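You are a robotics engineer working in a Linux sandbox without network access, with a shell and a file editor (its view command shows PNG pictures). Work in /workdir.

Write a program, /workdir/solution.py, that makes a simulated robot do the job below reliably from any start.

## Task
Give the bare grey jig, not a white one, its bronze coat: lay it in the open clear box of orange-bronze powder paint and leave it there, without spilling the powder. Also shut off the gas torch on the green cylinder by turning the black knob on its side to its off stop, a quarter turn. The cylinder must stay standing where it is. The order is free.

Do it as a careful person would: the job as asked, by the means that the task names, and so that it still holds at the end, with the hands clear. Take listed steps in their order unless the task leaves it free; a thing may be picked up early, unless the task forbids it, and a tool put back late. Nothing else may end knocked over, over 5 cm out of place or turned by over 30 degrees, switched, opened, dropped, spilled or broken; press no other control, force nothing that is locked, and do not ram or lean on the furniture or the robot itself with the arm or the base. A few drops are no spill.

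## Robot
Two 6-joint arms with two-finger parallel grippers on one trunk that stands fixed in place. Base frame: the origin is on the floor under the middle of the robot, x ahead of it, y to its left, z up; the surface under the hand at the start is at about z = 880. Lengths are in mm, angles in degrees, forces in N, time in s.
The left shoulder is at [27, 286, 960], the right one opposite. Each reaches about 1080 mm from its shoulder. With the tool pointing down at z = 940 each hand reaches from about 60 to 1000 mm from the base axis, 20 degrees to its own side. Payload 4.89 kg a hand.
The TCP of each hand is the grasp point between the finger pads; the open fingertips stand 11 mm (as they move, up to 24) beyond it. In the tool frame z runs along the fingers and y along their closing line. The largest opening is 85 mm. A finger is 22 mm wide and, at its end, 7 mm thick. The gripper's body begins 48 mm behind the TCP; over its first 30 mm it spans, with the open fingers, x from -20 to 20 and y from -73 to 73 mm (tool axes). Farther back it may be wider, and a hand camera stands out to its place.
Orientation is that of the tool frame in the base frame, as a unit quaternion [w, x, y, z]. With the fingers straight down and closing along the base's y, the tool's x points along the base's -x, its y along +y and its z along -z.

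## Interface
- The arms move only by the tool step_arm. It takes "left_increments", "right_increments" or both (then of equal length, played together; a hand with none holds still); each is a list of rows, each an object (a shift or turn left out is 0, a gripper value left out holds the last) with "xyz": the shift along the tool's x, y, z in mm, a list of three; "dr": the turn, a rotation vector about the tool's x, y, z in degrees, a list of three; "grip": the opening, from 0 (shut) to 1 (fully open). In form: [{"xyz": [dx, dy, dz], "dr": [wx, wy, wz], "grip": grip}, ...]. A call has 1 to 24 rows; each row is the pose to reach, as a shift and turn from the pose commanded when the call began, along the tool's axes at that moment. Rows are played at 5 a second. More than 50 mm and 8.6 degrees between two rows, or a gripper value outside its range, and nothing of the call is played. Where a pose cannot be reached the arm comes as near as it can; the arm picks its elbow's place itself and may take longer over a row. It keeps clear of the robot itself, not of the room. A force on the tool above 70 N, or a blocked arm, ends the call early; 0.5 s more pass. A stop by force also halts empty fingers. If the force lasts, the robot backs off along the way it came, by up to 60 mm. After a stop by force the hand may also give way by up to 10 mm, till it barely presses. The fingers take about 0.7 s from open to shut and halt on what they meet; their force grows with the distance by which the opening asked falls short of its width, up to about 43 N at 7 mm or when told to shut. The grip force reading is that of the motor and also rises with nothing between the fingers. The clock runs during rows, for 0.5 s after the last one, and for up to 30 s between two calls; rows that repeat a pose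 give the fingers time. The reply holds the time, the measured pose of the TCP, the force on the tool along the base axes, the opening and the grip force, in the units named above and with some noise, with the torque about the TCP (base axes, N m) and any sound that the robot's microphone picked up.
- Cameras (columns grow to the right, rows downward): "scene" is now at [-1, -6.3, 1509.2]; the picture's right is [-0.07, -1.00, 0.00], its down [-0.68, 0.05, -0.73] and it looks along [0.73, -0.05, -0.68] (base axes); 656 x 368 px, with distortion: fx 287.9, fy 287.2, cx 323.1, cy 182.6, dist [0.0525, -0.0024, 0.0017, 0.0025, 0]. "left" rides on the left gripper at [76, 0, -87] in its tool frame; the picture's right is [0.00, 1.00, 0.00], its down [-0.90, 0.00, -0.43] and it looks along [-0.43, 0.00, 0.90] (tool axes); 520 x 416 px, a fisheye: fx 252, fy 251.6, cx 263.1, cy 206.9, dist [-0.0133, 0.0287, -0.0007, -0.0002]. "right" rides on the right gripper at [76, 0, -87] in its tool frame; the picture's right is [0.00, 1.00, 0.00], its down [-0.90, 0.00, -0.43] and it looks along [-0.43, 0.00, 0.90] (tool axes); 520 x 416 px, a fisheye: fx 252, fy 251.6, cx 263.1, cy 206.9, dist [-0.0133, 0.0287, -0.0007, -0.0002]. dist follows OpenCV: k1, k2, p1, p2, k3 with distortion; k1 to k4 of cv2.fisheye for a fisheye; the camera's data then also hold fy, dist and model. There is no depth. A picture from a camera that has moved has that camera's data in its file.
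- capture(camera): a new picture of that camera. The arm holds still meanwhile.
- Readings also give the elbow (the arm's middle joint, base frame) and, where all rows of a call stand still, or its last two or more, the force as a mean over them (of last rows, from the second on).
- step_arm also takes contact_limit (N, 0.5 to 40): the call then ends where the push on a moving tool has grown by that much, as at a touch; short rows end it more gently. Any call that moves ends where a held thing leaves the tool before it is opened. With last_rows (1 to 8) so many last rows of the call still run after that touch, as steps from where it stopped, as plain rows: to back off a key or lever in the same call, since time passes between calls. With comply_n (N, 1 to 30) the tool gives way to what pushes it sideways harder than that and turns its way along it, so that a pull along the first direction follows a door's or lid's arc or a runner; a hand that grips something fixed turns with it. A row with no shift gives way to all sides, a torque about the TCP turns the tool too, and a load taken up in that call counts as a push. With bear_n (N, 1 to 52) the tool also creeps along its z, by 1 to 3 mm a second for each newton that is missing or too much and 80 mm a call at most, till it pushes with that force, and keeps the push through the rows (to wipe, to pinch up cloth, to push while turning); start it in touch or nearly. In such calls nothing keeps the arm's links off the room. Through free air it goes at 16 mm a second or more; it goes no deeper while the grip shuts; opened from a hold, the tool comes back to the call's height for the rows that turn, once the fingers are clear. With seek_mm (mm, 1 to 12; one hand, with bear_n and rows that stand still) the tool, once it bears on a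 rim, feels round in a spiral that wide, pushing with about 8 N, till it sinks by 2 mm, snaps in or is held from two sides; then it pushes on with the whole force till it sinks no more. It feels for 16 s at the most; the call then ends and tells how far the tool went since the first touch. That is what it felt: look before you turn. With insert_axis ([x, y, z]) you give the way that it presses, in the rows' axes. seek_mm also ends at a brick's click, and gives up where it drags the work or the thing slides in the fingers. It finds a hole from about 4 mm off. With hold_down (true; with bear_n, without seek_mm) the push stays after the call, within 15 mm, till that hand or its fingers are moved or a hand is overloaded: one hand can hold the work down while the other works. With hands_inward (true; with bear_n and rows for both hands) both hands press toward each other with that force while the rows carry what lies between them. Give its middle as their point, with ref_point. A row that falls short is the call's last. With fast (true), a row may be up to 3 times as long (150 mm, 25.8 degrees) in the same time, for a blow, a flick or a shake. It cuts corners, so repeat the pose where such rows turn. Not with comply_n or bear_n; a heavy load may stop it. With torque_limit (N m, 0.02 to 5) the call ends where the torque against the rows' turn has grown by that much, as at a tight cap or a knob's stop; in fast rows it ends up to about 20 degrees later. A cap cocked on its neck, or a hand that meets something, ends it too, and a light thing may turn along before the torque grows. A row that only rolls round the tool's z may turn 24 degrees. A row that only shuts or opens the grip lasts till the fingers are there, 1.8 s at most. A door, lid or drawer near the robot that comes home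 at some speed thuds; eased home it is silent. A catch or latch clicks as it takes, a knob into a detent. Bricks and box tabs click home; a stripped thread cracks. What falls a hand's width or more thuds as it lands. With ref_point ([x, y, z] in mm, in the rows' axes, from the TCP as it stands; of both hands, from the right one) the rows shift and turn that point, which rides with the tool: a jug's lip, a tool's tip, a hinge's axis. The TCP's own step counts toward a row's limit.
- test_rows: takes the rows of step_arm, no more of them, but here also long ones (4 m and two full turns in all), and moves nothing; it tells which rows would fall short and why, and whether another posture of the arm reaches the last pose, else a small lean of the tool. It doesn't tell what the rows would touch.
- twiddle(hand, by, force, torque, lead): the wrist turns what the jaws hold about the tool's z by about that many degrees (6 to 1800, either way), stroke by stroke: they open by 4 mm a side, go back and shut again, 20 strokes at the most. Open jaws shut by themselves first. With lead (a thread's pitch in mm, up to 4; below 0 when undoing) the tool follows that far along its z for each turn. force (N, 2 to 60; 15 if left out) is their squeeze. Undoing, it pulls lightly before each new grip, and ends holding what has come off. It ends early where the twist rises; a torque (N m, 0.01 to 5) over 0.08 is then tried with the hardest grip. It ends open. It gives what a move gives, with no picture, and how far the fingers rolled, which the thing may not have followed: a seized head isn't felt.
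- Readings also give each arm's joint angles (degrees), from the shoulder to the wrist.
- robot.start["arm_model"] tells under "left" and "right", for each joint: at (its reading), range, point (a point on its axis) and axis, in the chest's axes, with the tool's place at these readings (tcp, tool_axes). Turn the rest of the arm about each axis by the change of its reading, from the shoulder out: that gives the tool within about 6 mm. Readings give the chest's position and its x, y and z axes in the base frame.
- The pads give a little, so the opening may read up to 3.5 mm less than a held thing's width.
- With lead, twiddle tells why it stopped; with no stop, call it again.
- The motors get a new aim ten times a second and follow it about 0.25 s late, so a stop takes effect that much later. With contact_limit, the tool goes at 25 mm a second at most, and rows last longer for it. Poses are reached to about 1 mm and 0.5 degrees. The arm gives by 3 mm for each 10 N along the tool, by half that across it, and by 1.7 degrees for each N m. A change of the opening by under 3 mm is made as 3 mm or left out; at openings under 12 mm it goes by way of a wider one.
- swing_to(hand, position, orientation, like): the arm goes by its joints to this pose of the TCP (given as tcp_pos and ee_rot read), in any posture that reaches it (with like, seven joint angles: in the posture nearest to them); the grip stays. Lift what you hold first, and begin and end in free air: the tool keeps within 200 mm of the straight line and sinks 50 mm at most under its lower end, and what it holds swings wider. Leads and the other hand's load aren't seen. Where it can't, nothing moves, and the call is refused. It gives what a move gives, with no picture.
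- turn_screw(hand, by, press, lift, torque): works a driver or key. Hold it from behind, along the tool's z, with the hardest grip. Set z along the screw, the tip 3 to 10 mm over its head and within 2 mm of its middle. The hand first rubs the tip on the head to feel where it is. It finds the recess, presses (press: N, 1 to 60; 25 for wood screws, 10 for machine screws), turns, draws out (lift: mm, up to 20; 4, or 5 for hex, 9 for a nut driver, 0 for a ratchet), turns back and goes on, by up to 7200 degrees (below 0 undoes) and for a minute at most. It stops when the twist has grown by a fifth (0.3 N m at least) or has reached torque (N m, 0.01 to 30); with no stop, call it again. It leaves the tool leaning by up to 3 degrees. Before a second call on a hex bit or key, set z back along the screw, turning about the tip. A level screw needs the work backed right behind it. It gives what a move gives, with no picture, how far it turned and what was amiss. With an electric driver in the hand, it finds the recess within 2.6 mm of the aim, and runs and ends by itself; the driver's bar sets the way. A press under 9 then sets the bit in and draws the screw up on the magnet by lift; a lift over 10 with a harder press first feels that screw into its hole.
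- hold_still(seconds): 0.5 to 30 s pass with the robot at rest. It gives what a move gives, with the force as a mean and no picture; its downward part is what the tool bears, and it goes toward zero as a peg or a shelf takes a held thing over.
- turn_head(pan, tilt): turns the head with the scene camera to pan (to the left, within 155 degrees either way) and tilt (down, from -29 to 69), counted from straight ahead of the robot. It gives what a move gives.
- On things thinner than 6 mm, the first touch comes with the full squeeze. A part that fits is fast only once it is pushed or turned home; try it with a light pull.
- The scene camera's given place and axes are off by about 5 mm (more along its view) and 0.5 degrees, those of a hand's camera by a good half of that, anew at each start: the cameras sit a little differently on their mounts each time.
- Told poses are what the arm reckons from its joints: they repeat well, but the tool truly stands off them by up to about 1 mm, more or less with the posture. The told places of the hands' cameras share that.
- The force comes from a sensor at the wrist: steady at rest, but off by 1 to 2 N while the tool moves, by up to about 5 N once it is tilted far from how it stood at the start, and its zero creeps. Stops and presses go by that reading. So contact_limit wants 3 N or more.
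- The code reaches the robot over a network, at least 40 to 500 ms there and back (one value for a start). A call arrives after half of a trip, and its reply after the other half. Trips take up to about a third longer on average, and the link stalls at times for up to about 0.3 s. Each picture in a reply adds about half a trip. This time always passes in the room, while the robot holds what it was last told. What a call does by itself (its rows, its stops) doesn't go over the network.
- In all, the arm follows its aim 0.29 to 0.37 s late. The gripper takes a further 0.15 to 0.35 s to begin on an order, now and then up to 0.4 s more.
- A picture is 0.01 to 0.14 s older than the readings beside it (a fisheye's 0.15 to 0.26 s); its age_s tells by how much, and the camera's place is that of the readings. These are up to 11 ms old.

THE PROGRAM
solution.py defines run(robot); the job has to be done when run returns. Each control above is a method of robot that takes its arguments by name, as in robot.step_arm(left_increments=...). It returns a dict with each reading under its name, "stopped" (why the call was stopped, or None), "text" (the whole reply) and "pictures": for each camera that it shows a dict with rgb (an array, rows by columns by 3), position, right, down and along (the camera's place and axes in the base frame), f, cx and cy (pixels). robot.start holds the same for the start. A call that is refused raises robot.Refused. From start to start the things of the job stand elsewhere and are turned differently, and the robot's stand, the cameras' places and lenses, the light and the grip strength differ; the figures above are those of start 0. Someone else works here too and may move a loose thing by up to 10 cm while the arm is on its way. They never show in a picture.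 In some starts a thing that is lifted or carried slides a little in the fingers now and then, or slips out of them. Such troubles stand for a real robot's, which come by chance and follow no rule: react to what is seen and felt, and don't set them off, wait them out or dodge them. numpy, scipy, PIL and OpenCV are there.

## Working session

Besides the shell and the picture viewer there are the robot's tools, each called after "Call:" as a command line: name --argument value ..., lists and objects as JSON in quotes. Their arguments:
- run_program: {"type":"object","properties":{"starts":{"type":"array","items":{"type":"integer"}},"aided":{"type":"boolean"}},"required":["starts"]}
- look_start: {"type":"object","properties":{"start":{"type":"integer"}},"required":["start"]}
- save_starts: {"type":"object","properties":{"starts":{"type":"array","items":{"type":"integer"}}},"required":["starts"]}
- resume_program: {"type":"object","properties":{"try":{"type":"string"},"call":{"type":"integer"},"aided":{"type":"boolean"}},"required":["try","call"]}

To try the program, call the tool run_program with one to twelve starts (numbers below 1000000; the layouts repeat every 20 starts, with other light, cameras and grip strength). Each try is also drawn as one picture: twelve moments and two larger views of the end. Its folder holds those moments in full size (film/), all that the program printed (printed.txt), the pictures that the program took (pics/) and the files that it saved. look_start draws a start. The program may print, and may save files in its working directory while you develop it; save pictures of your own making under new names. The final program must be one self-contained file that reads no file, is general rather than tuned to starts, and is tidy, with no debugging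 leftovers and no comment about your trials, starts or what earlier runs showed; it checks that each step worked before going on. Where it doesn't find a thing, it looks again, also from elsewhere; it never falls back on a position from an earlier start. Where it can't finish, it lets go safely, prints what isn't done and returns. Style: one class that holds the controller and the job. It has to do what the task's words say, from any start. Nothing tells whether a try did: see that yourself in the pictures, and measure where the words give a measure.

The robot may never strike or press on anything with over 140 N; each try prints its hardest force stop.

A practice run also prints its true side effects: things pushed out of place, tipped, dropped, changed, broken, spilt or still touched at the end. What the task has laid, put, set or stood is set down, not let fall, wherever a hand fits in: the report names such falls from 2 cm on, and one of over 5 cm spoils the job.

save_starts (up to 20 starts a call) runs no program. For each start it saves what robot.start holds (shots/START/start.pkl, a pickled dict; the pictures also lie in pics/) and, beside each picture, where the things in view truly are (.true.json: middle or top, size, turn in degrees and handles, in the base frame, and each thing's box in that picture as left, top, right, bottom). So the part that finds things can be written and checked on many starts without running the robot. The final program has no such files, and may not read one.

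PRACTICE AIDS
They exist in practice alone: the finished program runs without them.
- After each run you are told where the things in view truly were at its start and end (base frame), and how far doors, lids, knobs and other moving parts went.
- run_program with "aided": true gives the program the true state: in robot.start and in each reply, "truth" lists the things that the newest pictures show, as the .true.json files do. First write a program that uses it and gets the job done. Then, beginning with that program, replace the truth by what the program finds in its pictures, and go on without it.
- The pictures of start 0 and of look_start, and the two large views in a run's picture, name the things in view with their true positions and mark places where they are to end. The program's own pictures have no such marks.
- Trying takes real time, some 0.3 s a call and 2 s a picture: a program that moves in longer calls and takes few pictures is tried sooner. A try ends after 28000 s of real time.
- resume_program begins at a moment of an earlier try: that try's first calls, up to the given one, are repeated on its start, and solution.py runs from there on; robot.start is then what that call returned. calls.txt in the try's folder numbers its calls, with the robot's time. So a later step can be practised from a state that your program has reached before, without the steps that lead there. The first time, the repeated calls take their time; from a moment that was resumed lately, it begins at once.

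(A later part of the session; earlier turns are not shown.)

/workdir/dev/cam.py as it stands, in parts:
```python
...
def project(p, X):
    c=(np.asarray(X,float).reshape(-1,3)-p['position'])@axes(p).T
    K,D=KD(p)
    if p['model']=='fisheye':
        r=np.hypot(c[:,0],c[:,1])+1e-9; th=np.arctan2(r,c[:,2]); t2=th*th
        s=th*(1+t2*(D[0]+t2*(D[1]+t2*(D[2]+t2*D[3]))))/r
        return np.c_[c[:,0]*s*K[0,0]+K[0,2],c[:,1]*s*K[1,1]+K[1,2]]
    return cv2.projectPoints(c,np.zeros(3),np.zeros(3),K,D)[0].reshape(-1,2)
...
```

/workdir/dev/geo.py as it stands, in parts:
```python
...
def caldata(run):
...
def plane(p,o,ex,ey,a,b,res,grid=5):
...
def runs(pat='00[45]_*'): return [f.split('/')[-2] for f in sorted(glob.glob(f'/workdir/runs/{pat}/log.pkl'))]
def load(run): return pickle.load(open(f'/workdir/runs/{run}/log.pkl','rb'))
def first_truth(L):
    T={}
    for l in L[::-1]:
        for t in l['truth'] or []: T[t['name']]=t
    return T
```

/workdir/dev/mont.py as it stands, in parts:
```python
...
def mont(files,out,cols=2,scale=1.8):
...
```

View /workdir/pics/a.png

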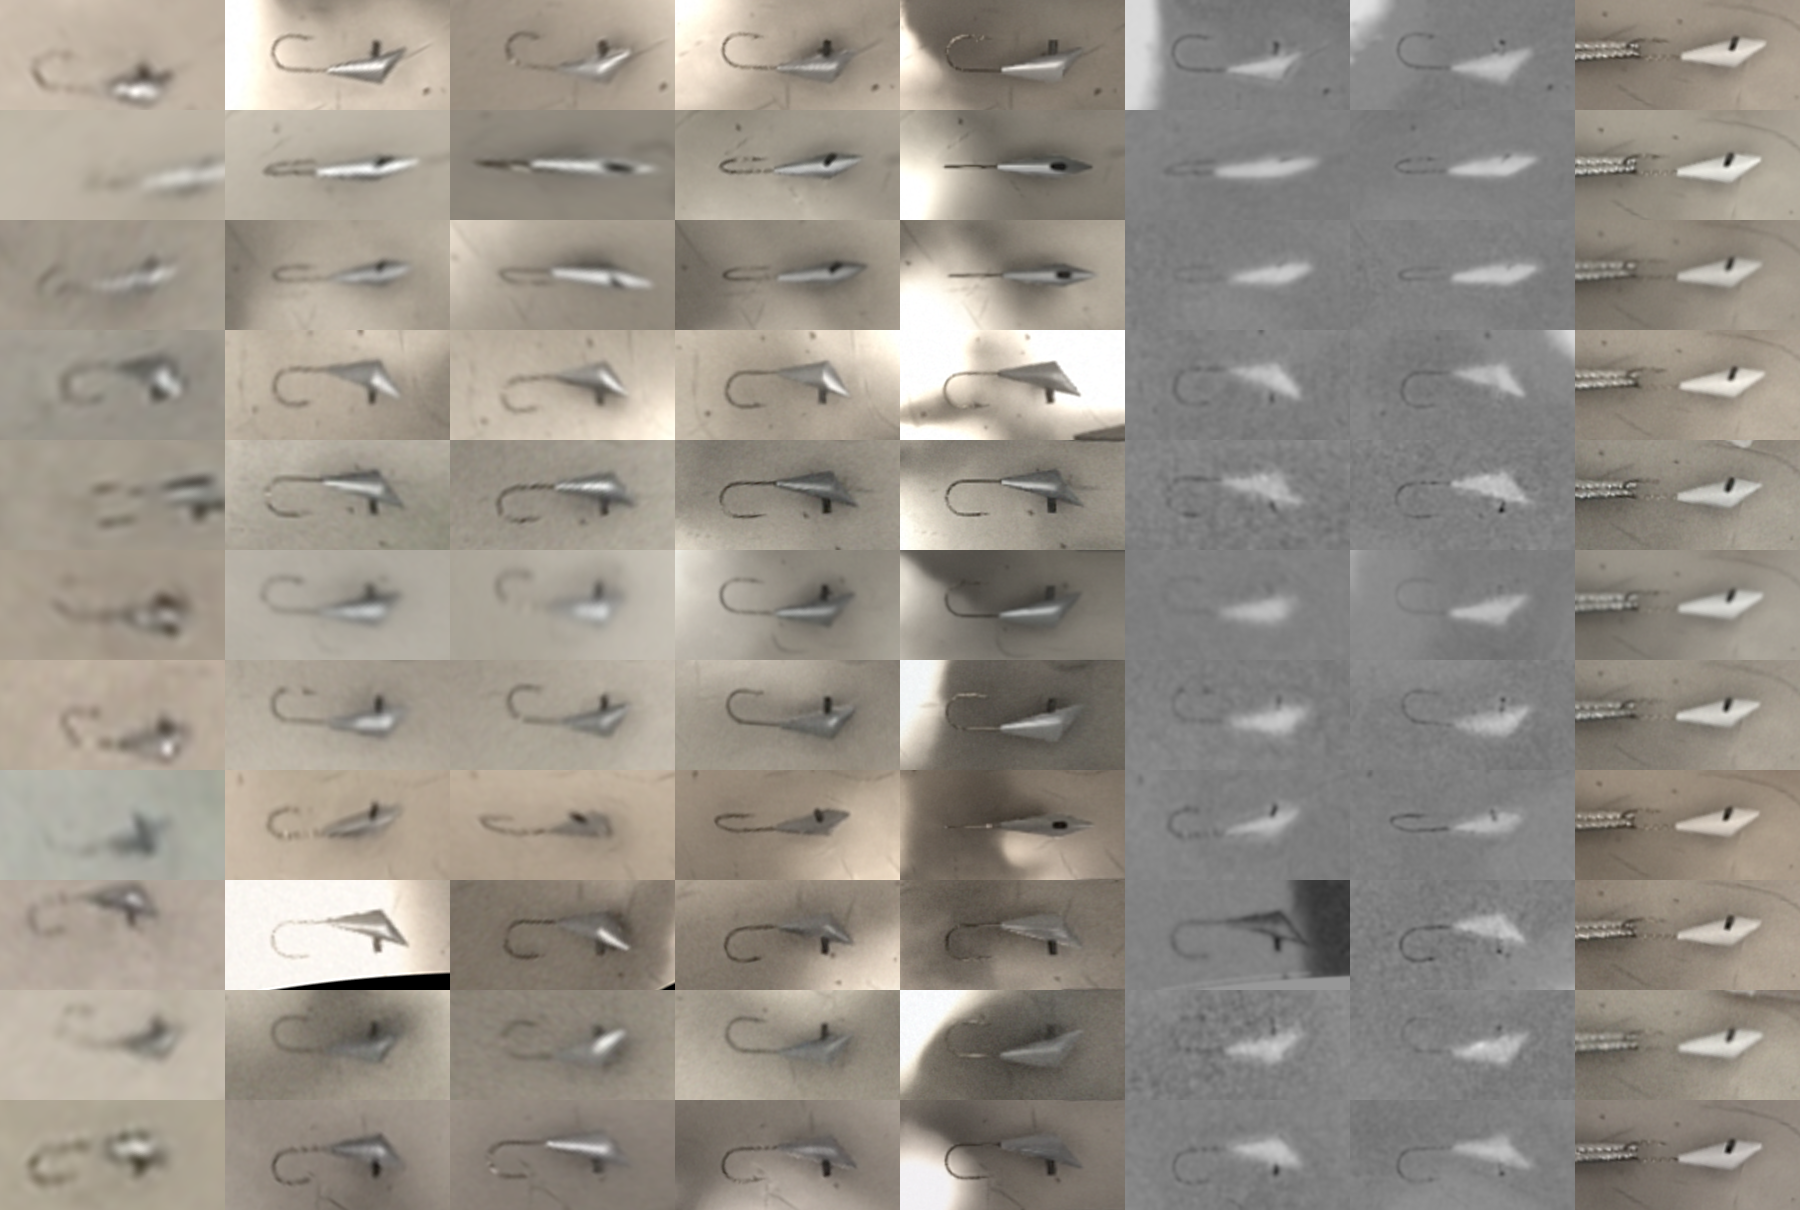

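```bash
cd /workdir/dev; python3 -c "
from geo import *
np.set_printoptions(precision=2,suppress=True,linewidth=200)
def col(p,X):
    f=np.log(cv2.blur(p['rgb'].astype(np.float32),(3,3))+4); ab=np.dstack([f[...,0]-f[...,1],f[...,1]-f[...,2],f[...,1]])
    ok=(p['rgb'].max(2)>60)&(p['rgb'].max(2)<235); ab-=np.median(ab[ok],0)
    u,v=project(p,X)[0].round().astype(int)
    return ab[v,u] if 0<=u<ab.shape[1] and 0<=v<ab.shape[0] else np.full(3,np.nan)
rows=[]
for run in runs():
    L,_,d=caldata(run); T=first_truth(L); B=np.array(T['bronze powder box']['centre'],float); K=np.array(T['gas valve knob']['centre'],float); K[2]=0
    bx=[l['pic'] for l in L if l['tag']=='box']
    print(run[4:],col(L[1]['pic'],B),col(bx[0],B),col(bx[1],B),'pad',col(L[1]['pic'],K+[165,200,893]),'sand',col(L[1]['pic'],K+[290,-20,965]),'label',col(L[1]['pic'],K+[-45,-20,975]))
    Z=np.array([0,0,1.]); a=np.radians(T['bronze powder box']['yaw']); ex=np.array([np.cos(a),np.sin(a),0]); ey=np.cross(Z,ex)
    if run[:3]=='005' and len(rows)<5: rows+=[[plane(l['pic'],B,ex,ey,(-65,65),(-50,50),.42,10 if l['tag']=='box' else 0) for l in L if l['tag'] in('box','over','laid','head')]]
mont(sum(rows,[]),'../pics/a.png',6,1)
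"
```

```text
start0 [0.15 0.13 0.48] [0.19 0.22 0.41] [0.17 0.22 0.44] pad [ 0.79  0.61 -0.52] sand [0.15 0.37 0.18] label [-0.54  0.67 -0.13]
start13 [0.18 0.2  0.39] [0.19 0.22 0.26] [0.17 0.21 0.38] pad [ 0.78  0.62 -0.43] sand [0.17 0.41 0.04] label [-0.49  0.7  -0.29]
start2 [0.21 0.27 0.3 ] [0.21 0.23 0.23] [0.17 0.23 0.32] pad [ 0.76  0.55 -0.44] sand [ 0.1   0.09 -0.05] label [-0.53  0.81 -0.19]
start1 [0.23 0.29 0.3 ] [0.2  0.23 0.3 ] [0.2  0.22 0.23] pad [ 0.78  0.57 -0.44] sand [ 0.12  0.1  -0.05] label [-0.55  0.86 -0.14]
start10 [0.21 0.25 0.28] [0.2  0.21 0.23] [0.19 0.25 0.24] pad [ 0.67  0.47 -0.75] sand [ 0.18  0.4  -0.03] label [-0.54  0.72 -0.36]
start17 [0.2  0.22 0.28] [0.2  0.23 0.2 ] [0.18 0.22 0.29] pad [ 0.84  0.56 -0.78] sand [ 0.16  0.34 -0.04] label [-0.49  0.75 -0.36]
start18 [0.17 0.22 0.4 ] [0.19 0.22 0.41] [0.17 0.22 0.44] pad [ 0.79  0.65 -0.55] sand [0.19 0.4  0.06] label [-0.55  0.73 -0.13]
start3 [0.21 0.26 0.4 ] [0.2  0.23 0.1 ] [0.16 0.22 0.35] pad [ 0.76  0.54 -0.34] sand [0.08 0.08 0.12] label [-0.53  0.77 -0.07]
start4 [0.2  0.24 0.22] [0.21 0.21 0.18] [0.21 0.23 0.15] pad [ 0.79  0.59 -0.89] sand [ 0.14  0.32 -0.1 ] label [-0.52  0.66 -0.4 ]
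start7 [0.19 0.23 0.44] [0.19 0.22 0.09] [ 0.18  0.21 -0.01] pad [ 0.74  0.59 -0.34] sand [0.16 0.37 0.12] label [-0.52  0.71 -0.3 ]
start9 [0.21 0.26 0.37] [0.18 0.24 0.24] [0.2  0.24 0.22] pad [ 0.83  0.69 -0.62] sand [ 0.16  0.35 -0.04] label [-0.49  0.78 -0.5 ]
```

View /workdir/pics/a.png

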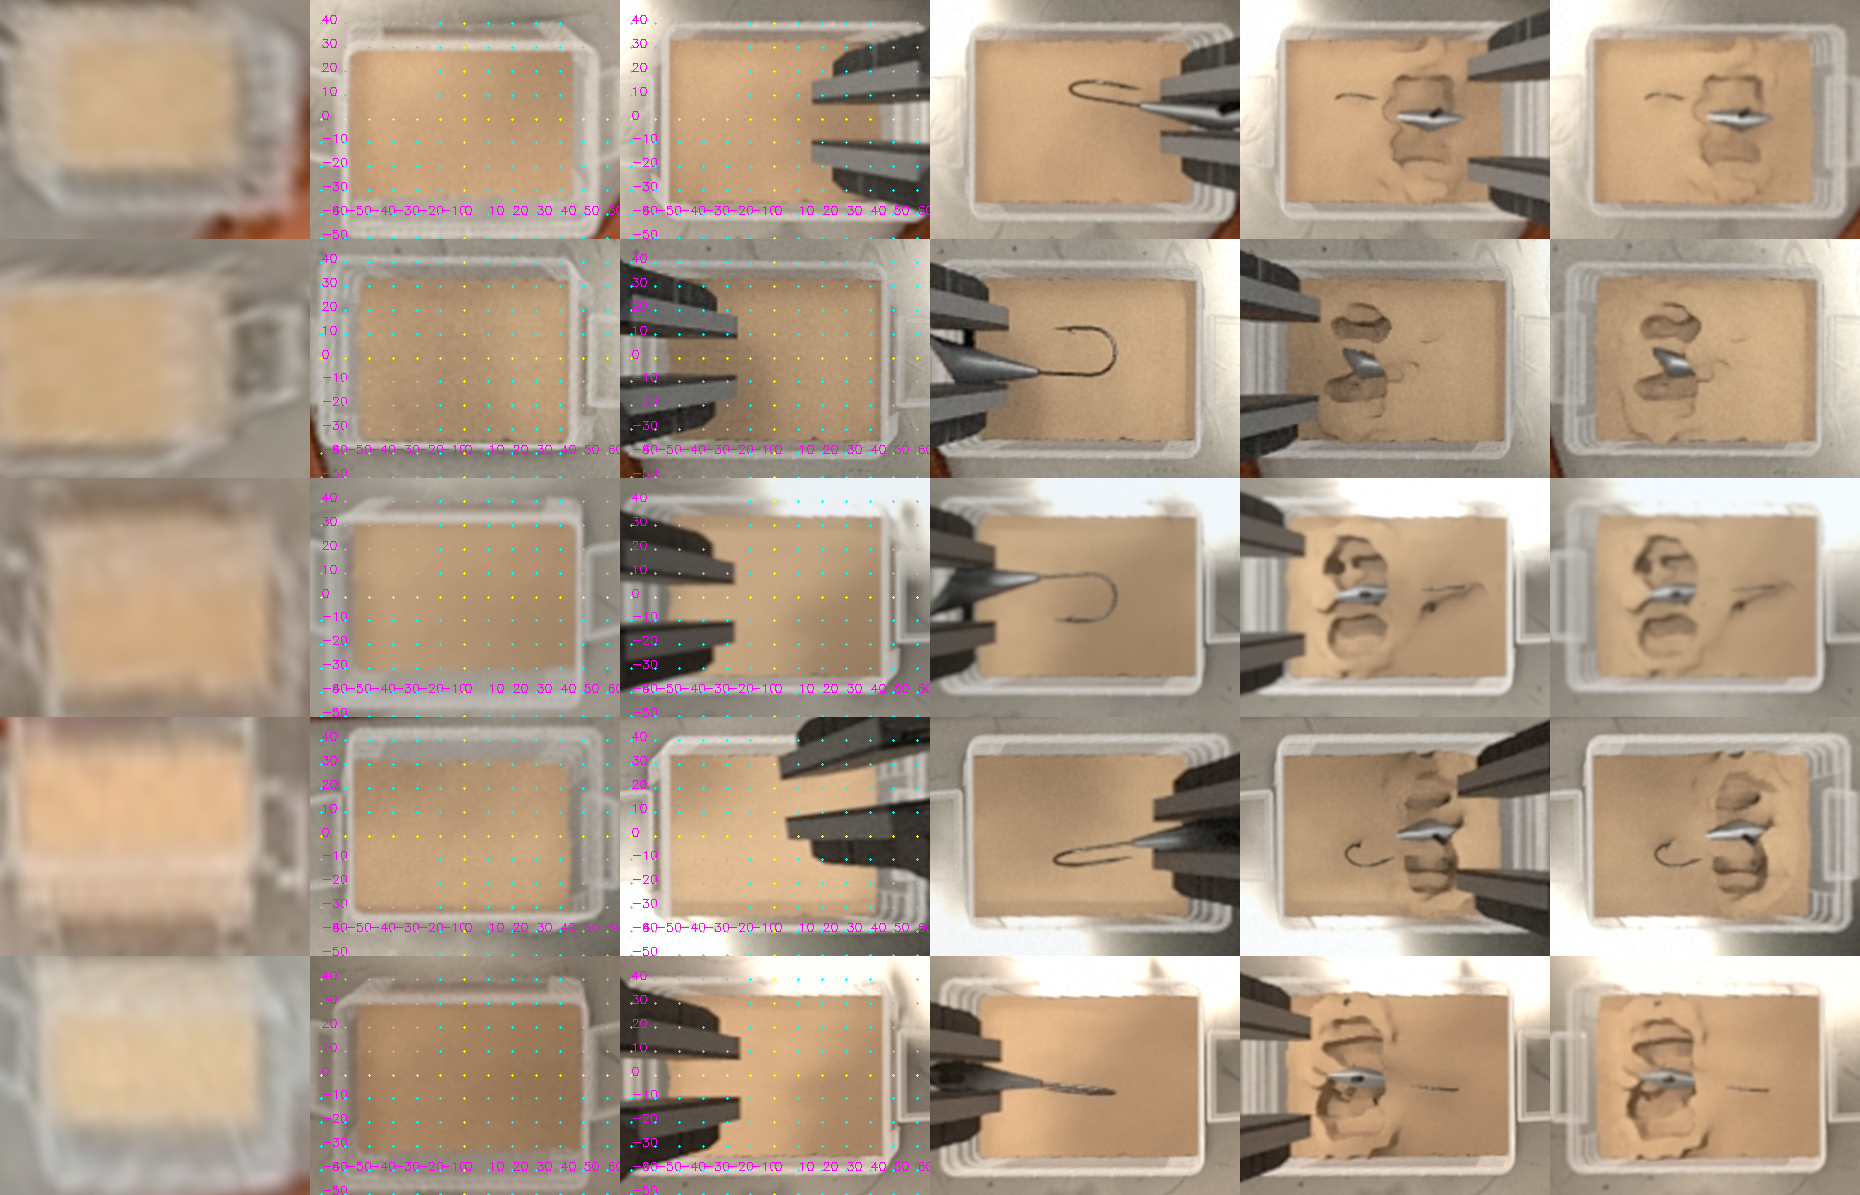

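```bash
cd /workdir; ls; ls dev runs; wc -l dev/*.py; cat dev/base.py dev/cam.py dev/geo.py
```

```text
dev
pics
runs
shots
solution.py
start0
tr.py
dev:
base.py
cam.py
e1.py
e2.py
e3.py
e4.py
fing.py
geo.py
kin.py
lg.py
mont.py

runs:
002_start0
003_start0
004_start0
004_start13
004_start2
005_start1
005_start10
005_start12
005_start17
005_start18
005_start3
005_start4
005_start7
005_start8
005_start9
   57 dev/base.py
   30 dev/cam.py
   32 dev/e1.py
   51 dev/e2.py
   43 dev/e3.py
   76 dev/e4.py
   48 dev/fing.py
   32 dev/geo.py
   22 dev/kin.py
    5 dev/lg.py
   13 dev/mont.py
  409 total
import pickle, os
import numpy as np
from scipy.spatial.transform import Rotation as Rot

DOWN = np.array([[-1., 0, 0], [0, 1, 0], [0, 0, -1]])
def rz(a): return Rot.from_euler('z', a, degrees=True).as_matrix()
def down(yaw=0., pitch=0.):
    return rz(yaw) @ Rot.from_euler('y', -pitch, degrees=True).as_matrix() @ DOWN
def frame(z, xhint):
    z = np.array(z, float); z /= np.linalg.norm(z)
    x = np.array(xhint, float); x -= z * (x @ z); x /= np.linalg.norm(x)
    return np.column_stack([x, np.cross(z, x), z])

class Base:
    def __init__(s, robot):
        s.robot = robot; s.r = dict(robot.start); s.n = 0; s.truth = {}; s.log = []
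        s.take(robot.start)
    def take(s, r):
        s.r.update(r)
        for t in r.get('truth', []) if isinstance(r.get('truth', []), list) else r['truth'].get('things', []):
            s.truth[t['name']] = t
        return r
    def pose(s, h):
        w, x, y, z = s.r[h + '_ee_rot']
        return np.array(s.r[h + '_tcp_pos'], float), Rot.from_quat([x, y, z, w]).as_matrix()
    def move(s, h, p, R=None, grip=None, step=45., turn=8., **kw):
        for _ in range(6):
            p0, R0 = s.pose(h)
            R1 = R0 if R is None else R
            d = R0.T @ (np.array(p, float) - p0)
            w = Rot.from_matrix(R0.T @ R1).as_rotvec(degrees=True)
            n = max(1, int(np.ceil(max(np.linalg.norm(d) / step, np.linalg.norm(w) / turn))))
            rows = [{'xyz': (d * i / n).tolist(), 'dr': (w * i / n).tolist()} for i in range(1, min(n, 24) + 1)]
            if grip is not None:
                for r in rows: r['grip'] = grip
            r = s.take(s.robot.step_arm(**{h + '_increments': rows}, **kw))
            if n <= 24 or r['stopped']: break
        if r['stopped']: print('STOP', r['stopped'])
        return r
    def grip(s, h, g, n=1):
        return s.take(s.robot.step_arm(**{h + '_increments': [{'grip': g}] * n}))
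    def yawto(s, h, p, y0, y1, pitch=0., **kw):
        p0, _ = s.pose(h); n = int(abs(y1 - y0) // 150) + 1
        for i in range(1, n + 1):
            r = s.move(h, p0 + (np.array(p) - p0) * i / n, down(y0 + (y1 - y0) * i / n, pitch), **kw)
        return r
    def swing(s, h, p, R, like):
        q = Rot.from_matrix(R).as_quat()
        return s.take(s.robot.swing_to(hand=h, position=list(map(float, p)), orientation=[q[3], q[0], q[1], q[2]], like=like))
    def snap(s, c, tag=''):
        s.take(s.robot.hold_still(seconds=0.5))
        r = s.take(s.robot.capture(camera=c))
        pic = r['pictures'][c]
        s.log.append(dict(tag=tag, cam=c, pic=pic, truth=r.get('truth'), r={k: v for k, v in s.r.items() if k not in ('pictures', 'truth', 'arm_model')}))
        return pic
    def save(s, name='log.pkl'):
        pickle.dump(s.log, open(name, 'wb'))
import numpy as np, cv2, pickle, json, glob
def KD(p):
    return np.array([[p['f'],0,p['cx']],[0,p['fy'],p['cy']],[0,0,1.]]), np.array(p['dist'],float)
def axes(p): return np.array([p['right'],p['down'],p['along']],float)
def project(p, X):
    c=(np.asarray(X,float).reshape(-1,3)-p['position'])@axes(p).T
    K,D=KD(p)
    if p['model']=='fisheye':
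        r=np.hypot(c[:,0],c[:,1])+1e-9; th=np.arctan2(r,c[:,2]); t2=th*th
        s=th*(1+t2*(D[0]+t2*(D[1]+t2*(D[2]+t2*D[3]))))/r
        return np.c_[c[:,0]*s*K[0,0]+K[0,2],c[:,1]*s*K[1,1]+K[1,2]]
    return cv2.projectPoints(c,np.zeros(3),np.zeros(3),K,D)[0].reshape(-1,2)
def rays(p, uv):
    uv=np.asarray(uv,float).reshape(-1,1,2); K,D=KD(p)
    n=(cv2.fisheye.undistortPoints(uv,K,D) if p['model']=='fisheye' else cv2.undistortPoints(uv,K,D)).reshape(-1,2)
    d=np.c_[n,np.ones(len(n))]@axes(p)
    return d/np.linalg.norm(d,axis=1,keepdims=True)
def onplane(p,uv,z):
    d=rays(p,uv); return p['position']+d*((z-p['position'][2])/d[:,2])[:,None]
def start(s): return pickle.load(open(f'/workdir/shots/{s}/start.pkl','rb'))
def truth(s):
    th={}
    for f in glob.glob(f'/workdir/shots/{s}/pics/*.true.json'):
        for t in json.load(open(f))['things']: th[t['name']]=t
    return th
def ortho(p,x0,x1,y0,y1,z,res):
    xs=np.arange(x1,x0,-res); ys=np.arange(y1,y0,-res)
    X,Y=np.meshgrid(xs,ys,indexing='ij')
    uv=project(p,np.c_[X.ravel(),Y.ravel(),np.full(X.size,z)]).astype(np.float32).reshape(*X.shape,2)
    return cv2.remap(p['rgb'],uv[...,0],uv[...,1],cv2.INTER_CUBIC)
from fing import *
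SH=(.6,0,0)
def caldata(run):
    L=load(run)
    d=np.median([calib(l['pic'],85,SH)[0] for l in L if l['tag']=='side'],0)
    for l in L:
        if l['cam']=='left':
            p=l['pic']; Rt=axes(p).T@CAMA
            p['position']=p['position']+Rt@d
    T={}
    for l in L:
        for t in l['truth'] or []: T[t['name']]=t
    return L,T,d
def plane(p,o,ex,ey,a,b,res,grid=5):
    xs=np.arange(a[0],a[1],res); ys=np.arange(b[1],b[0],-res)
    X,Y=np.meshgrid(xs,ys)
    uv=project(p,o+X.reshape(-1,1)*ex+Y.reshape(-1,1)*ey).astype(np.float32).reshape(*X.shape,2)
    im=cv2.remap((255*(p['rgb']/255.)**.7).astype(np.uint8),uv[...,0],uv[...,1],cv2.INTER_CUBIC)
    if grid:
      for x in range(int(np.ceil(a[0]/grid))*grid,int(a[1]),grid):
        for y in range(int(np.ceil(b[0]/grid))*grid,int(b[1]),grid):
            c=(int((x-a[0])/res),int((b[1]-y)/res)); cv2.circle(im,c,1,(0,255,255) if x*y else (255,255,0),-1)
            if x%10==0 and y==int(np.ceil(b[0]/grid))*grid+grid: cv2.putText(im,str(x),c,0,.4,(255,0,255))
            if y%10==0 and x==int(np.ceil(a[0]/grid))*grid: cv2.putText(im,str(y),c,0,.4,(255,0,255))
    return im
def runs(pat='00[45]_*'): return [f.split('/')[-2] for f in sorted(glob.glob(f'/workdir/runs/{pat}/log.pkl'))]
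def load(run): return pickle.load(open(f'/workdir/runs/{run}/log.pkl','rb'))
def first_truth(L):
    T={}
    for l in L[::-1]:
        for t in l['truth'] or []: T[t['name']]=t
    return T
```

```bash
cd /workdir; cat dev/fing.py dev/e4.py dev/mont.py dev/lg.py; cat dev/kin.py
```

```text
from lg import *
from scipy.spatial.transform import Rotation as Rot
from scipy.optimize import least_squares
from scipy.ndimage import map_coordinates
CAMP=np.array([76.3,0,-86.6]); s_,c_=.431,.9024
CAMA=np.array([[0,1,0],[-c_,0,-s_],[-s_,0,c_]])
def loglum(rgb): return np.log(rgb.astype(np.float32).mean(2)+8)
def samp(im,uv): return map_coordinates(im,[uv[...,1],uv[...,0]],order=1,mode='nearest')
def pads(w,sh=(0,0,0)):
    P=[];O=[];I=[]
    for sg in (-1,1):
        h=w/2
        for k,(a,b,o,n) in enumerate((((10.3+sh[0],h+.8,10.3+sh[0]),(10.3+sh[0],h+5,10.3+sh[0]),(1,0,1),8),((7,h,11+sh[1]),(-7,h,11+sh[1]),(0,-1,0),14),((-11-sh[2],h,5),(-11-sh[2],h,-23),(0,-1,0),24))):
            p=np.linspace(a,b,n)*[1,sg,1]; t=(np.array(b)-a)*[1,sg,1]
            P.append(p); O.append(np.tile(np.r_[t/np.linalg.norm(t),np.array(o)*[1,sg,1]],(n,1))); I+= [k+3*(sg>0)]*n
    O=np.vstack(O); return np.vstack(P),O[:,:3],O[:,3:],np.array(I)
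def edge(im,uv,n,R):
    s=np.arange(-R-1,R+1.01,.25)
    pr=samp(im,uv[:,None]+s[None,:,None]*n[:,None])
    g=pr[:,8:]-pr[:,:-8]; s=s[4:-4]
    w=np.clip(g-.6*g.max(1,keepdims=True),0,None)*(abs(s[None]-s[g.argmax(1)][:,None])<1.6)
    return (w*s).sum(1)/(w.sum(1)+1e-9), g.max(1)
def calib(pic,w,sh=(0,0,0)):
    p=dict(pic,right=CAMA[0],down=CAMA[1],along=CAMA[2],position=CAMP)
    P,T,O,I=pads(w,sh); uv=project(p,P); t=project(p,P+T*.1)-uv; t/=np.linalg.norm(t,axis=1,keepdims=True)
    n=np.c_[t[:,1],-t[:,0]]; n*=np.sign(((project(p,P+O*.1)-uv)*n).sum(1))[:,None]
    im=loglum(pic['rgb']); lin=pic['rgb'].astype(np.float32).mean(2)
    g=np.arange(-7,7.1,1); D=np.array(np.meshgrid(g,g,g)).reshape(3,-1).T
    U=project(p,(P[None]-D[:,None]).reshape(-1,3)).reshape(len(D),-1,2)
    sc=np.tanh((samp(im,U+1.5*n)-samp(im,U-1.5*n))/.4).mean(1)
    d=D[sc.argmax()]
    for R in (2.5,2,1.5):
        uv=project(p,P-d); o,st=edge(lin,uv,n,R); q=uv+o[:,None]*n; wt=(st>10)*1.
        f=lambda d: np.r_[((project(p,P-d)-q)*n).sum(1)*wt,d*.05]
        r=least_squares(f,d,loss='soft_l1',f_scale=.3); d=r.x
    res=r.fun[:-3]
    return d,sc.max(),np.array([np.median(res[I==k]) for k in range(6)])
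if __name__=='__main__':
    np.set_printoptions(precision=2,suppress=True)
    for run in ('004_start0','004_start2','004_start13'):
        for l in load(run):
            if l['cam']=='left' and l['r']['left_gripper_width']>80: print(run,l['tag'],l['r']['left_gripper_width'],*calib(l['pic'],85))
    A=[]
    for s in range(20):
        st=start(s)
        for h in ('left','right'):
            d,sc,res=calib(st['pictures'][h],85); A.append(np.r_[d,sc,res])
    A=np.array(A); print(A[:,:4].T); print(np.median(A,0),A.mean(0),A.std(0))
def run(robot):
    b = Base(robot)
    rng = np.random.default_rng(int(robot.start['pictures']['scene']['rgb'].sum()))
    b.log.append(dict(tag='start', cam='left', pic=robot.start['pictures']['left'], truth=robot.start['truth'], r={k: v for k, v in robot.start.items() if k not in ('pictures', 'truth')}))
    b.move('right', [300, -520, 1280])
    b.move('left', [300, 520, 1280])
    b.take(robot.turn_head(pan=0, tilt=45)); b.snap('scene', 'head')
    J = np.array(b.truth['bare jig']['centre']); jy = b.truth['bare jig']['yaw']
    B = np.array(b.truth['bronze powder box']['centre']); by = b.truth['bronze powder box']['yaw']
    K = np.array(b.truth['gas valve knob']['centre']); ax = np.array([-.2588, .9659, 0])
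    C = K - ax * 22.5
    for y in (330, 110, -110):
        b.move('left', [480, y, 1060], down(0, 10)); b.snap('left', 'survey')
    e = rng.normal(0, 5, 3) * [1, 1, 0]
    for a in (20, -10, -40):
        d = rz(a) @ [1, 0, 0]
        b.move('left', C + e - d * 110 + [0, 0, -10], down(a, 60)); b.snap('left', 'side')
    b.move('left', C + [-200, 150, 80], down(-40, 40))
    e = rng.normal(0, 2, 3); Rk = frame(-rz(rng.normal(0, 3)) @ ax, [0, 0, 1])
    b.swing('left', K + ax * 130 + [-60, 0, 100], Rk, [15, 35, 0, 60, 10, -31, 0])
    b.move('left', K + e + ax * 70, Rk @ rz(-90)); b.snap('left', 'face')
    b.move('left', K + e + ax * 70, Rk); b.snap('left', 'face')
    b.move('left', K + e + ax * 70, Rk @ rz(90)); b.snap('left', 'face')
    lim = float(rng.choice([0.06, 0.08, 0.1, 0.12]))
    out = open('exp.txt', 'w')
    def say(*a): print(*a, file=out, flush=True)
    tq = lambda: round(float(np.dot(b.r['left_ft_torque'], ax)), 3)
    b.move('left', K + ax * 50, Rk, grip=.5)
    e = rng.normal(0, .7, 3); b.move('left', K + e + ax * 20.5, Rk, step=10); b.move('left', K + e + ax * 20.5, Rk)
    b.grip('left', 23 / 85); b.snap('left', 'held'); t0 = tq(); j0 = b.r['left_joint angles'][6]; w0 = b.r['left_gripper_width'], b.r['left_gripper_force']
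    r1 = b.take(robot.step_arm(left_increments=[{'dr': [0, 0, 5 * i]} for i in range(1, 17)], torque_limit=0.25)); t1 = tq(); k1 = b.truth['gas valve knob']['now']
    r = b.take(robot.step_arm(left_increments=[{'dr': [0, 0, 1.5 * i]} for i in range(1, 21)], torque_limit=lim)); t2 = tq()
    b.take(robot.hold_still(seconds=1)); t3 = tq()
    say('knob', lim, e.round(1), w0, r1['stopped'], k1, bool(r['stopped']), 'turned', round(j0 - b.r['left_joint angles'][6], 1), b.truth['gas valve knob']['now'], 'tq', t0, t1, t2, t3, (r['stopped'] or '')[:90])
    b.grip('left', .48); say('   after', tq(), b.truth['gas valve knob']['now'], np.array(b.truth['gas valve knob']['centre']) - K)
    b.move('left', K + ax * 70); b.move('left', K + ax * 70, Rk, grip=1); b.snap('left', 'off')
    b.move('left', K + ax * 130 + [-60, 0, 100], Rk)
    b.swing('left', [500, 150, 1150], down(), [15, 0, 0, 85, 80, 90, 15])
    e = rng.normal(0, 8, 3) * [1, 1, 0]
    b.move('left', [min(B[0], 600), B[1] + 60, 1100], down(-30))
    b.move('left', B + e + [-30, 25, 130], down(-30)); b.snap('left', 'box')
    ty = (by + 135) % 180 - 135
    b.move('left', B + e + [0, 0, 70], down(ty), grip=.12); b.snap('left', 'box')
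    b.move('left', [min(B[0] - 100, 600), B[1] + 60, 1000], down(0), grip=1)
    W = K + [-29, 168, 0]
    b.move('left', [W[0], W[1], 960], down(0)); b.snap('left', 'white')
    b.move('left', [min(W[0] - 150, J[0]), W[1], 980], down(0))
    e = rng.normal(0, 6, 3) * [1, 1, 0]
    b.move('left', [J[0] + e[0] - 0, J[1] + e[1], 960], down(0)); b.snap('left', 'jig')
    gy = (jy + 180 + 10) % 360 - 190
    gy = float(np.clip(gy, -175, 140))
    gx = float(rng.choice([12, 15, 18])); tilt0 = b.truth['bare jig']['tilt']
    u = rz(jy) @ [1, 0, 0]; G = J + u * gx
    b.yawto('left', [G[0], G[1], 935], 0, gy, grip=.42); b.snap('left', 'jig')
    r = b.move('left', [G[0], G[1], 898], down(gy), step=4, contact_limit=4); zt = b.pose('left')[0][2]
    b.move('left', [G[0], G[1], zt + 1.7]); b.snap('left', 'low')
    b.grip('left', 0)
    def rel():
        p, R = b.pose('left'); j = b.truth['bare jig']
        return b.r['left_gripper_width'], j['tilt'], round(j['centre'][2] - p[2] + 24)
    say('jig', tilt0, 'gx', gx, 'touch', zt, rel(), b.r['left_gripper_force'])
    H = []
    b.move('left', [G[0], G[1], 935], step=10); H.append(rel())
    for i in range(8):
        r = b.move('left', [G[0] - 50 * (i % 2), G[1], 935], step=10); H.append(rel())
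    say('   ', H); b.snap('left', 'carry')
    v = rz(ty) @ [1, 0, 0]; T = B + v * gx
    if B[0] > 700: b.yawto('left', [min(560, G[0]), T[1] + 30, 965], gy, ty)
    else: b.move('left', [G[0], G[1], 965]); b.yawto('left', [G[0], G[1], 965], gy, ty)
    b.move('left', [T[0], T[1], 965], down(ty)); b.snap('left', 'over')
    r = b.move('left', [T[0], T[1], 903], step=4, contact_limit=3)
    say('   down', b.pose('left')[0][2], bool(r['stopped']), rel(), b.r['left_ft_force'])
    b.grip('left', 22 / 85); b.move('left', [T[0], T[1], 965], step=10); b.snap('left', 'laid')
    j = b.truth['bare jig']; say('   laid', (rz(ty).T @ (np.array(j['centre']) - B)).round(), j['centre'][2], j['tilt'], j['foot_top_z'], np.array(b.truth['bronze powder box']['centre']) - B)
    b.move('left', [T[0], T[1], 1010], grip=1); b.snap('left', 'laid')
    b.save()
import sys
from PIL import Image, ImageDraw
def mont(files,out,cols=2,scale=1.8):
    ims=[Image.open(f).convert('RGB') if isinstance(f,str) else Image.fromarray(f) for f in files]
    ims=[i.resize((int(i.width*scale),int(i.height*scale)),Image.LANCZOS) for i in ims]
    for f,i in zip(files,ims):
        if isinstance(f,str): ImageDraw.Draw(i).text((3,3),f[-30:],fill=(255,255,0))
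    w=max(i.width for i in ims); h=max(i.height for i in ims)
    M=Image.new('RGB',(w*cols,h*((len(ims)+cols-1)//cols)))
    for k,i in enumerate(ims): M.paste(i,((k%cols)*w,(k//cols)*h))
    M.save(out)
if __name__=='__main__':
    mont(sys.argv[4:],sys.argv[1],int(sys.argv[2]),float(sys.argv[3]))
import pickle,sys
sys.path.insert(0,'/workdir/dev')
from mont import mont
from cam import *
def load(run): return pickle.load(open(glob.glob(f'/workdir/runs/{run}*/log.pkl')[0],'rb'))
import numpy as np, pickle
from scipy.spatial.transform import Rotation as Rot
from scipy.optimize import least_squares
M = pickle.load(open('/workdir/shots/0/start.pkl','rb'))['arm_model']
def fk(h, q):
    m = M[h]; R = np.eye(3); t = np.zeros(3); pts = []
    for i in range(7):
        p = np.array(m['point'][i]); a = np.array(m['axis'][i])
        pts.append(R @ p + t + [0,0,960])
        if np.linalg.norm(a) < .5: continue
        Ri = Rot.from_rotvec(a/np.linalg.norm(a) * np.radians(q[i] - m['at'][i])).as_matrix()
        t = R @ (p - Ri @ p) + t; R = R @ Ri
    return R @ np.array(m['tcp']) + t + [0,0,960], R @ np.array(m['tool_axes']).T, pts
def ik(h, p, R, q0):
    rg = np.array(M[h]['range']); idx = [0,1,3,4,5,6]
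    def f(x):
        q = np.zeros(7); q[idx] = x
        a, b, _ = fk(h, q)
        return np.r_[a - p, Rot.from_matrix(b.T @ R).as_rotvec(degrees=True) * 3]
    r = least_squares(f, np.clip(np.array(q0, float)[idx], rg[idx,0]+.1, rg[idx,1]-.1), bounds=(rg[idx,0], rg[idx,1]))
    q = np.zeros(7); q[idx] = r.x
    return q, np.abs(r.fun).max()
```

```bash
cd /workdir/dev; python -c "
from geo import *
L=load('005_start3')
ims=[l['pic']['rgb'] for l in L]
print([l['tag'] for l in L])
mont(ims[1:21],'/workdir/pics/a.png',5,.62)
T=first_truth(L)
for k,t in T.items(): print(t)
"; cat ../runs/005_start3/calls.txt | head -20
```

```text
['start', 'head', 'survey', 'survey', 'survey', 'side', 'side', 'side', 'face', 'face', 'face', 'held', 'off', 'box', 'box', 'white', 'jig', 'jig', 'low', 'carry', 'over', 'laid', 'laid']
{'name': 'bare jig', 'centre': [549.0, 23.0, 888.0], 'size': [54.0, 10.0, 20.0], 'yaw': -110.0, 'tilt': 7, 'foot_top_z': [875.0, 901.0]}
{'name': 'bronze powder box', 'centre': [818.0, 118.0, 896.0], 'size': [98.0, 73.0, 32.0], 'yaw': 76.0, 'tilt': 0, 'foot_top_z': [880.0, 912.0]}
{'name': 'gas valve knob', 'centre': [761.0, -32.0, 1076.0], 'handles': [[760.0, -31.0, 1076.0]], 'moves': 'turns', 'axis': [-0.26, 0.97, 0.0], 'pivot': [762.0, -37.0, 1076.0], 'now': 90.0, 'shut_open': [0.0, 180.0]}
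{'name': 'powder box latch', 'centre': [802.0, 54.0, 891.0], 'handles': [[801.0, 50.0, 888.0]], 'moves': 'turns', 'axis': [0.97, -0.24, 0.0], 'pivot': [805.0, 68.0, 896.0], 'now': 115.0, 'shut_open': [0.0, 115.0]}
{'name': 'jig', 'centre': [732.0, 136.0, 889.0], 'size': [54.0, 10.0, 20.0], 'yaw': -76.0, 'tilt': 3, 'foot_top_z': [878.0, 901.0]}
{'name': 'propane cylinder', 'centre': [766.0, -54.0, 963.0], 'size': [99.0, 99.0, 166.0], 'yaw': -75.0, 'tilt': 0, 'foot_top_z': [880.0, 1045.0]}
{'name': 'gas torch', 'centre': [769.0, -62.0, 1109.0], 'size': [48.0, 33.0, 126.0], 'yaw': -75.0, 'tilt': 0, 'foot_top_z': [1046.0, 1172.0]}
{'name': 'igniter button', 'centre': [762.0, -69.0, 1096.0], 'handles': [[762.0, -69.0, 1103.0]], 'moves': 'slides', 'axis': [0.0, 0.0, -1.0], 'now': -0.0, 'shut_open': [0.0, 5.0]}
{'name': 'forceps ring handle', 'centre': [706.0, 263.0, 885.0], 'handles': [[711.0, 323.0, 882.0]], 'moves': 'turns', 'axis': [0.01, -0.05, -1.0], 'pivot': [715.0, 205.0, 888.0], 'now': 0.0, 'shut_open': [0.0, 24.0]}
{'name': 'locking forceps', 'centre': [694.0, 242.0, 886.0], 'size': [182.0, 31.0, 5.0], 'yaw': -76.0, 'tilt': 3, 'foot_top_z': [879.0, 893.0]}
{'name': 'pearl white powder box lid', 'centre': [866.0, 323.0, 903.0], 'size': [99.0, 65.0, 3.0], 'yaw': -86.0, 'tilt': 0, 'foot_top_z': [901.0, 904.0]}
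{'name': 'infrared thermometer', 'centre': [1020.0, 238.0, 911.0], 'size': [135.0, 93.0, 36.0], 'yaw': -87.0, 'tilt': 1, 'foot_top_z': [892.0, 930.0]}
{'name': 'pearl white powder box', 'centre': [866.0, 323.0, 890.0], 'size': [98.0, 64.0, 21.0], 'yaw': -86.0, 'tilt': 0, 'foot_top_z': [880.0, 901.0]}
{'name': 'injector plunger', 'centre': [1056.0, 97.0, 906.0], 'handles': [[1005.0, 94.0, 906.0]], 'moves': 'slides', 'axis': [-1.0, -0.06, 0.0], 'now': -0.0, 'shut_open': [0.0, 125.0]}
{'name': 'bronze powder box lid', 'centre': [665.0, -130.0, 881.0], 'size': [99.0, 74.0, 3.0], 'yaw': -70.0, 'tilt': 0, 'foot_top_z': [880.0, 883.0]}
{'name': 'teaspoon', 'centre': [635.0, -320.0, 887.0], 'size': [140.0, 29.0, 14.0], 'yaw': -82.0, 'tilt': 0, 'foot_top_z': [880.0, 894.0], 'handles': [[632.0, -301.0, 887.0]]}
{'name': 'jig tray', 'centre': [720.0, -335.0, 887.0], 'size': [150.0, 115.0, 14.0], 'yaw': -86.0, 'tilt': 0, 'foot_top_z': [880.0, 894.0]}
{'name': 'sand tub', 'centre': [1032.0, -51.0, 936.0], 'size': [152.0, 152.0, 112.0], 'yaw': -85.0, 'tilt': 0, 'foot_top_z': [880.0, 992.0]}
{'name': 'bead string', 'centre': [746.0, 545.0, 896.0], 'size': [8.0, 49.0, 8.0], 'yaw': -89.0, 'tilt': 0, 'foot_top_z': [892.0, 900.0]}
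{'name': 'skirt collar pack', 'centre': [747.0, 597.0, 897.0], 'size': [41.0, 52.0, 26.0], 'yaw': -89.0, 'tilt': 0, 'foot_top_z': [884.0, 910.0]}
{'name': 'bead box lid', 'centre': [714.0, 622.0, 918.0], 'handles': [[649.0, 621.0, 912.0]], 'moves': 'turns', 'axis': [-0.02, 1.0, 0.0], 'pivot': [780.0, 623.0, 916.0], 'now': -0.0, 'shut_open': [0.0, 110.0]}
1 2.6 s step_arm
2 5.4 s step_arm
3 6.7 s turn_head
4 8.0 s hold_still
5 8.2 s capture
6 10.8 s step_arm
7 12.1 s hold_still
8 12.3 s capture
9 14.4 s step_arm
10 15.8 s hold_still
11 16.0 s capture
12 18.1 s step_arm
13 19.4 s hold_still
14 19.6 s capture
15 22.1 s step_arm
16 23.3 s hold_still
17 23.6 s capture
18 25.4 s step_arm
19 26.6 s hold_still
20 26.9 s capture
```

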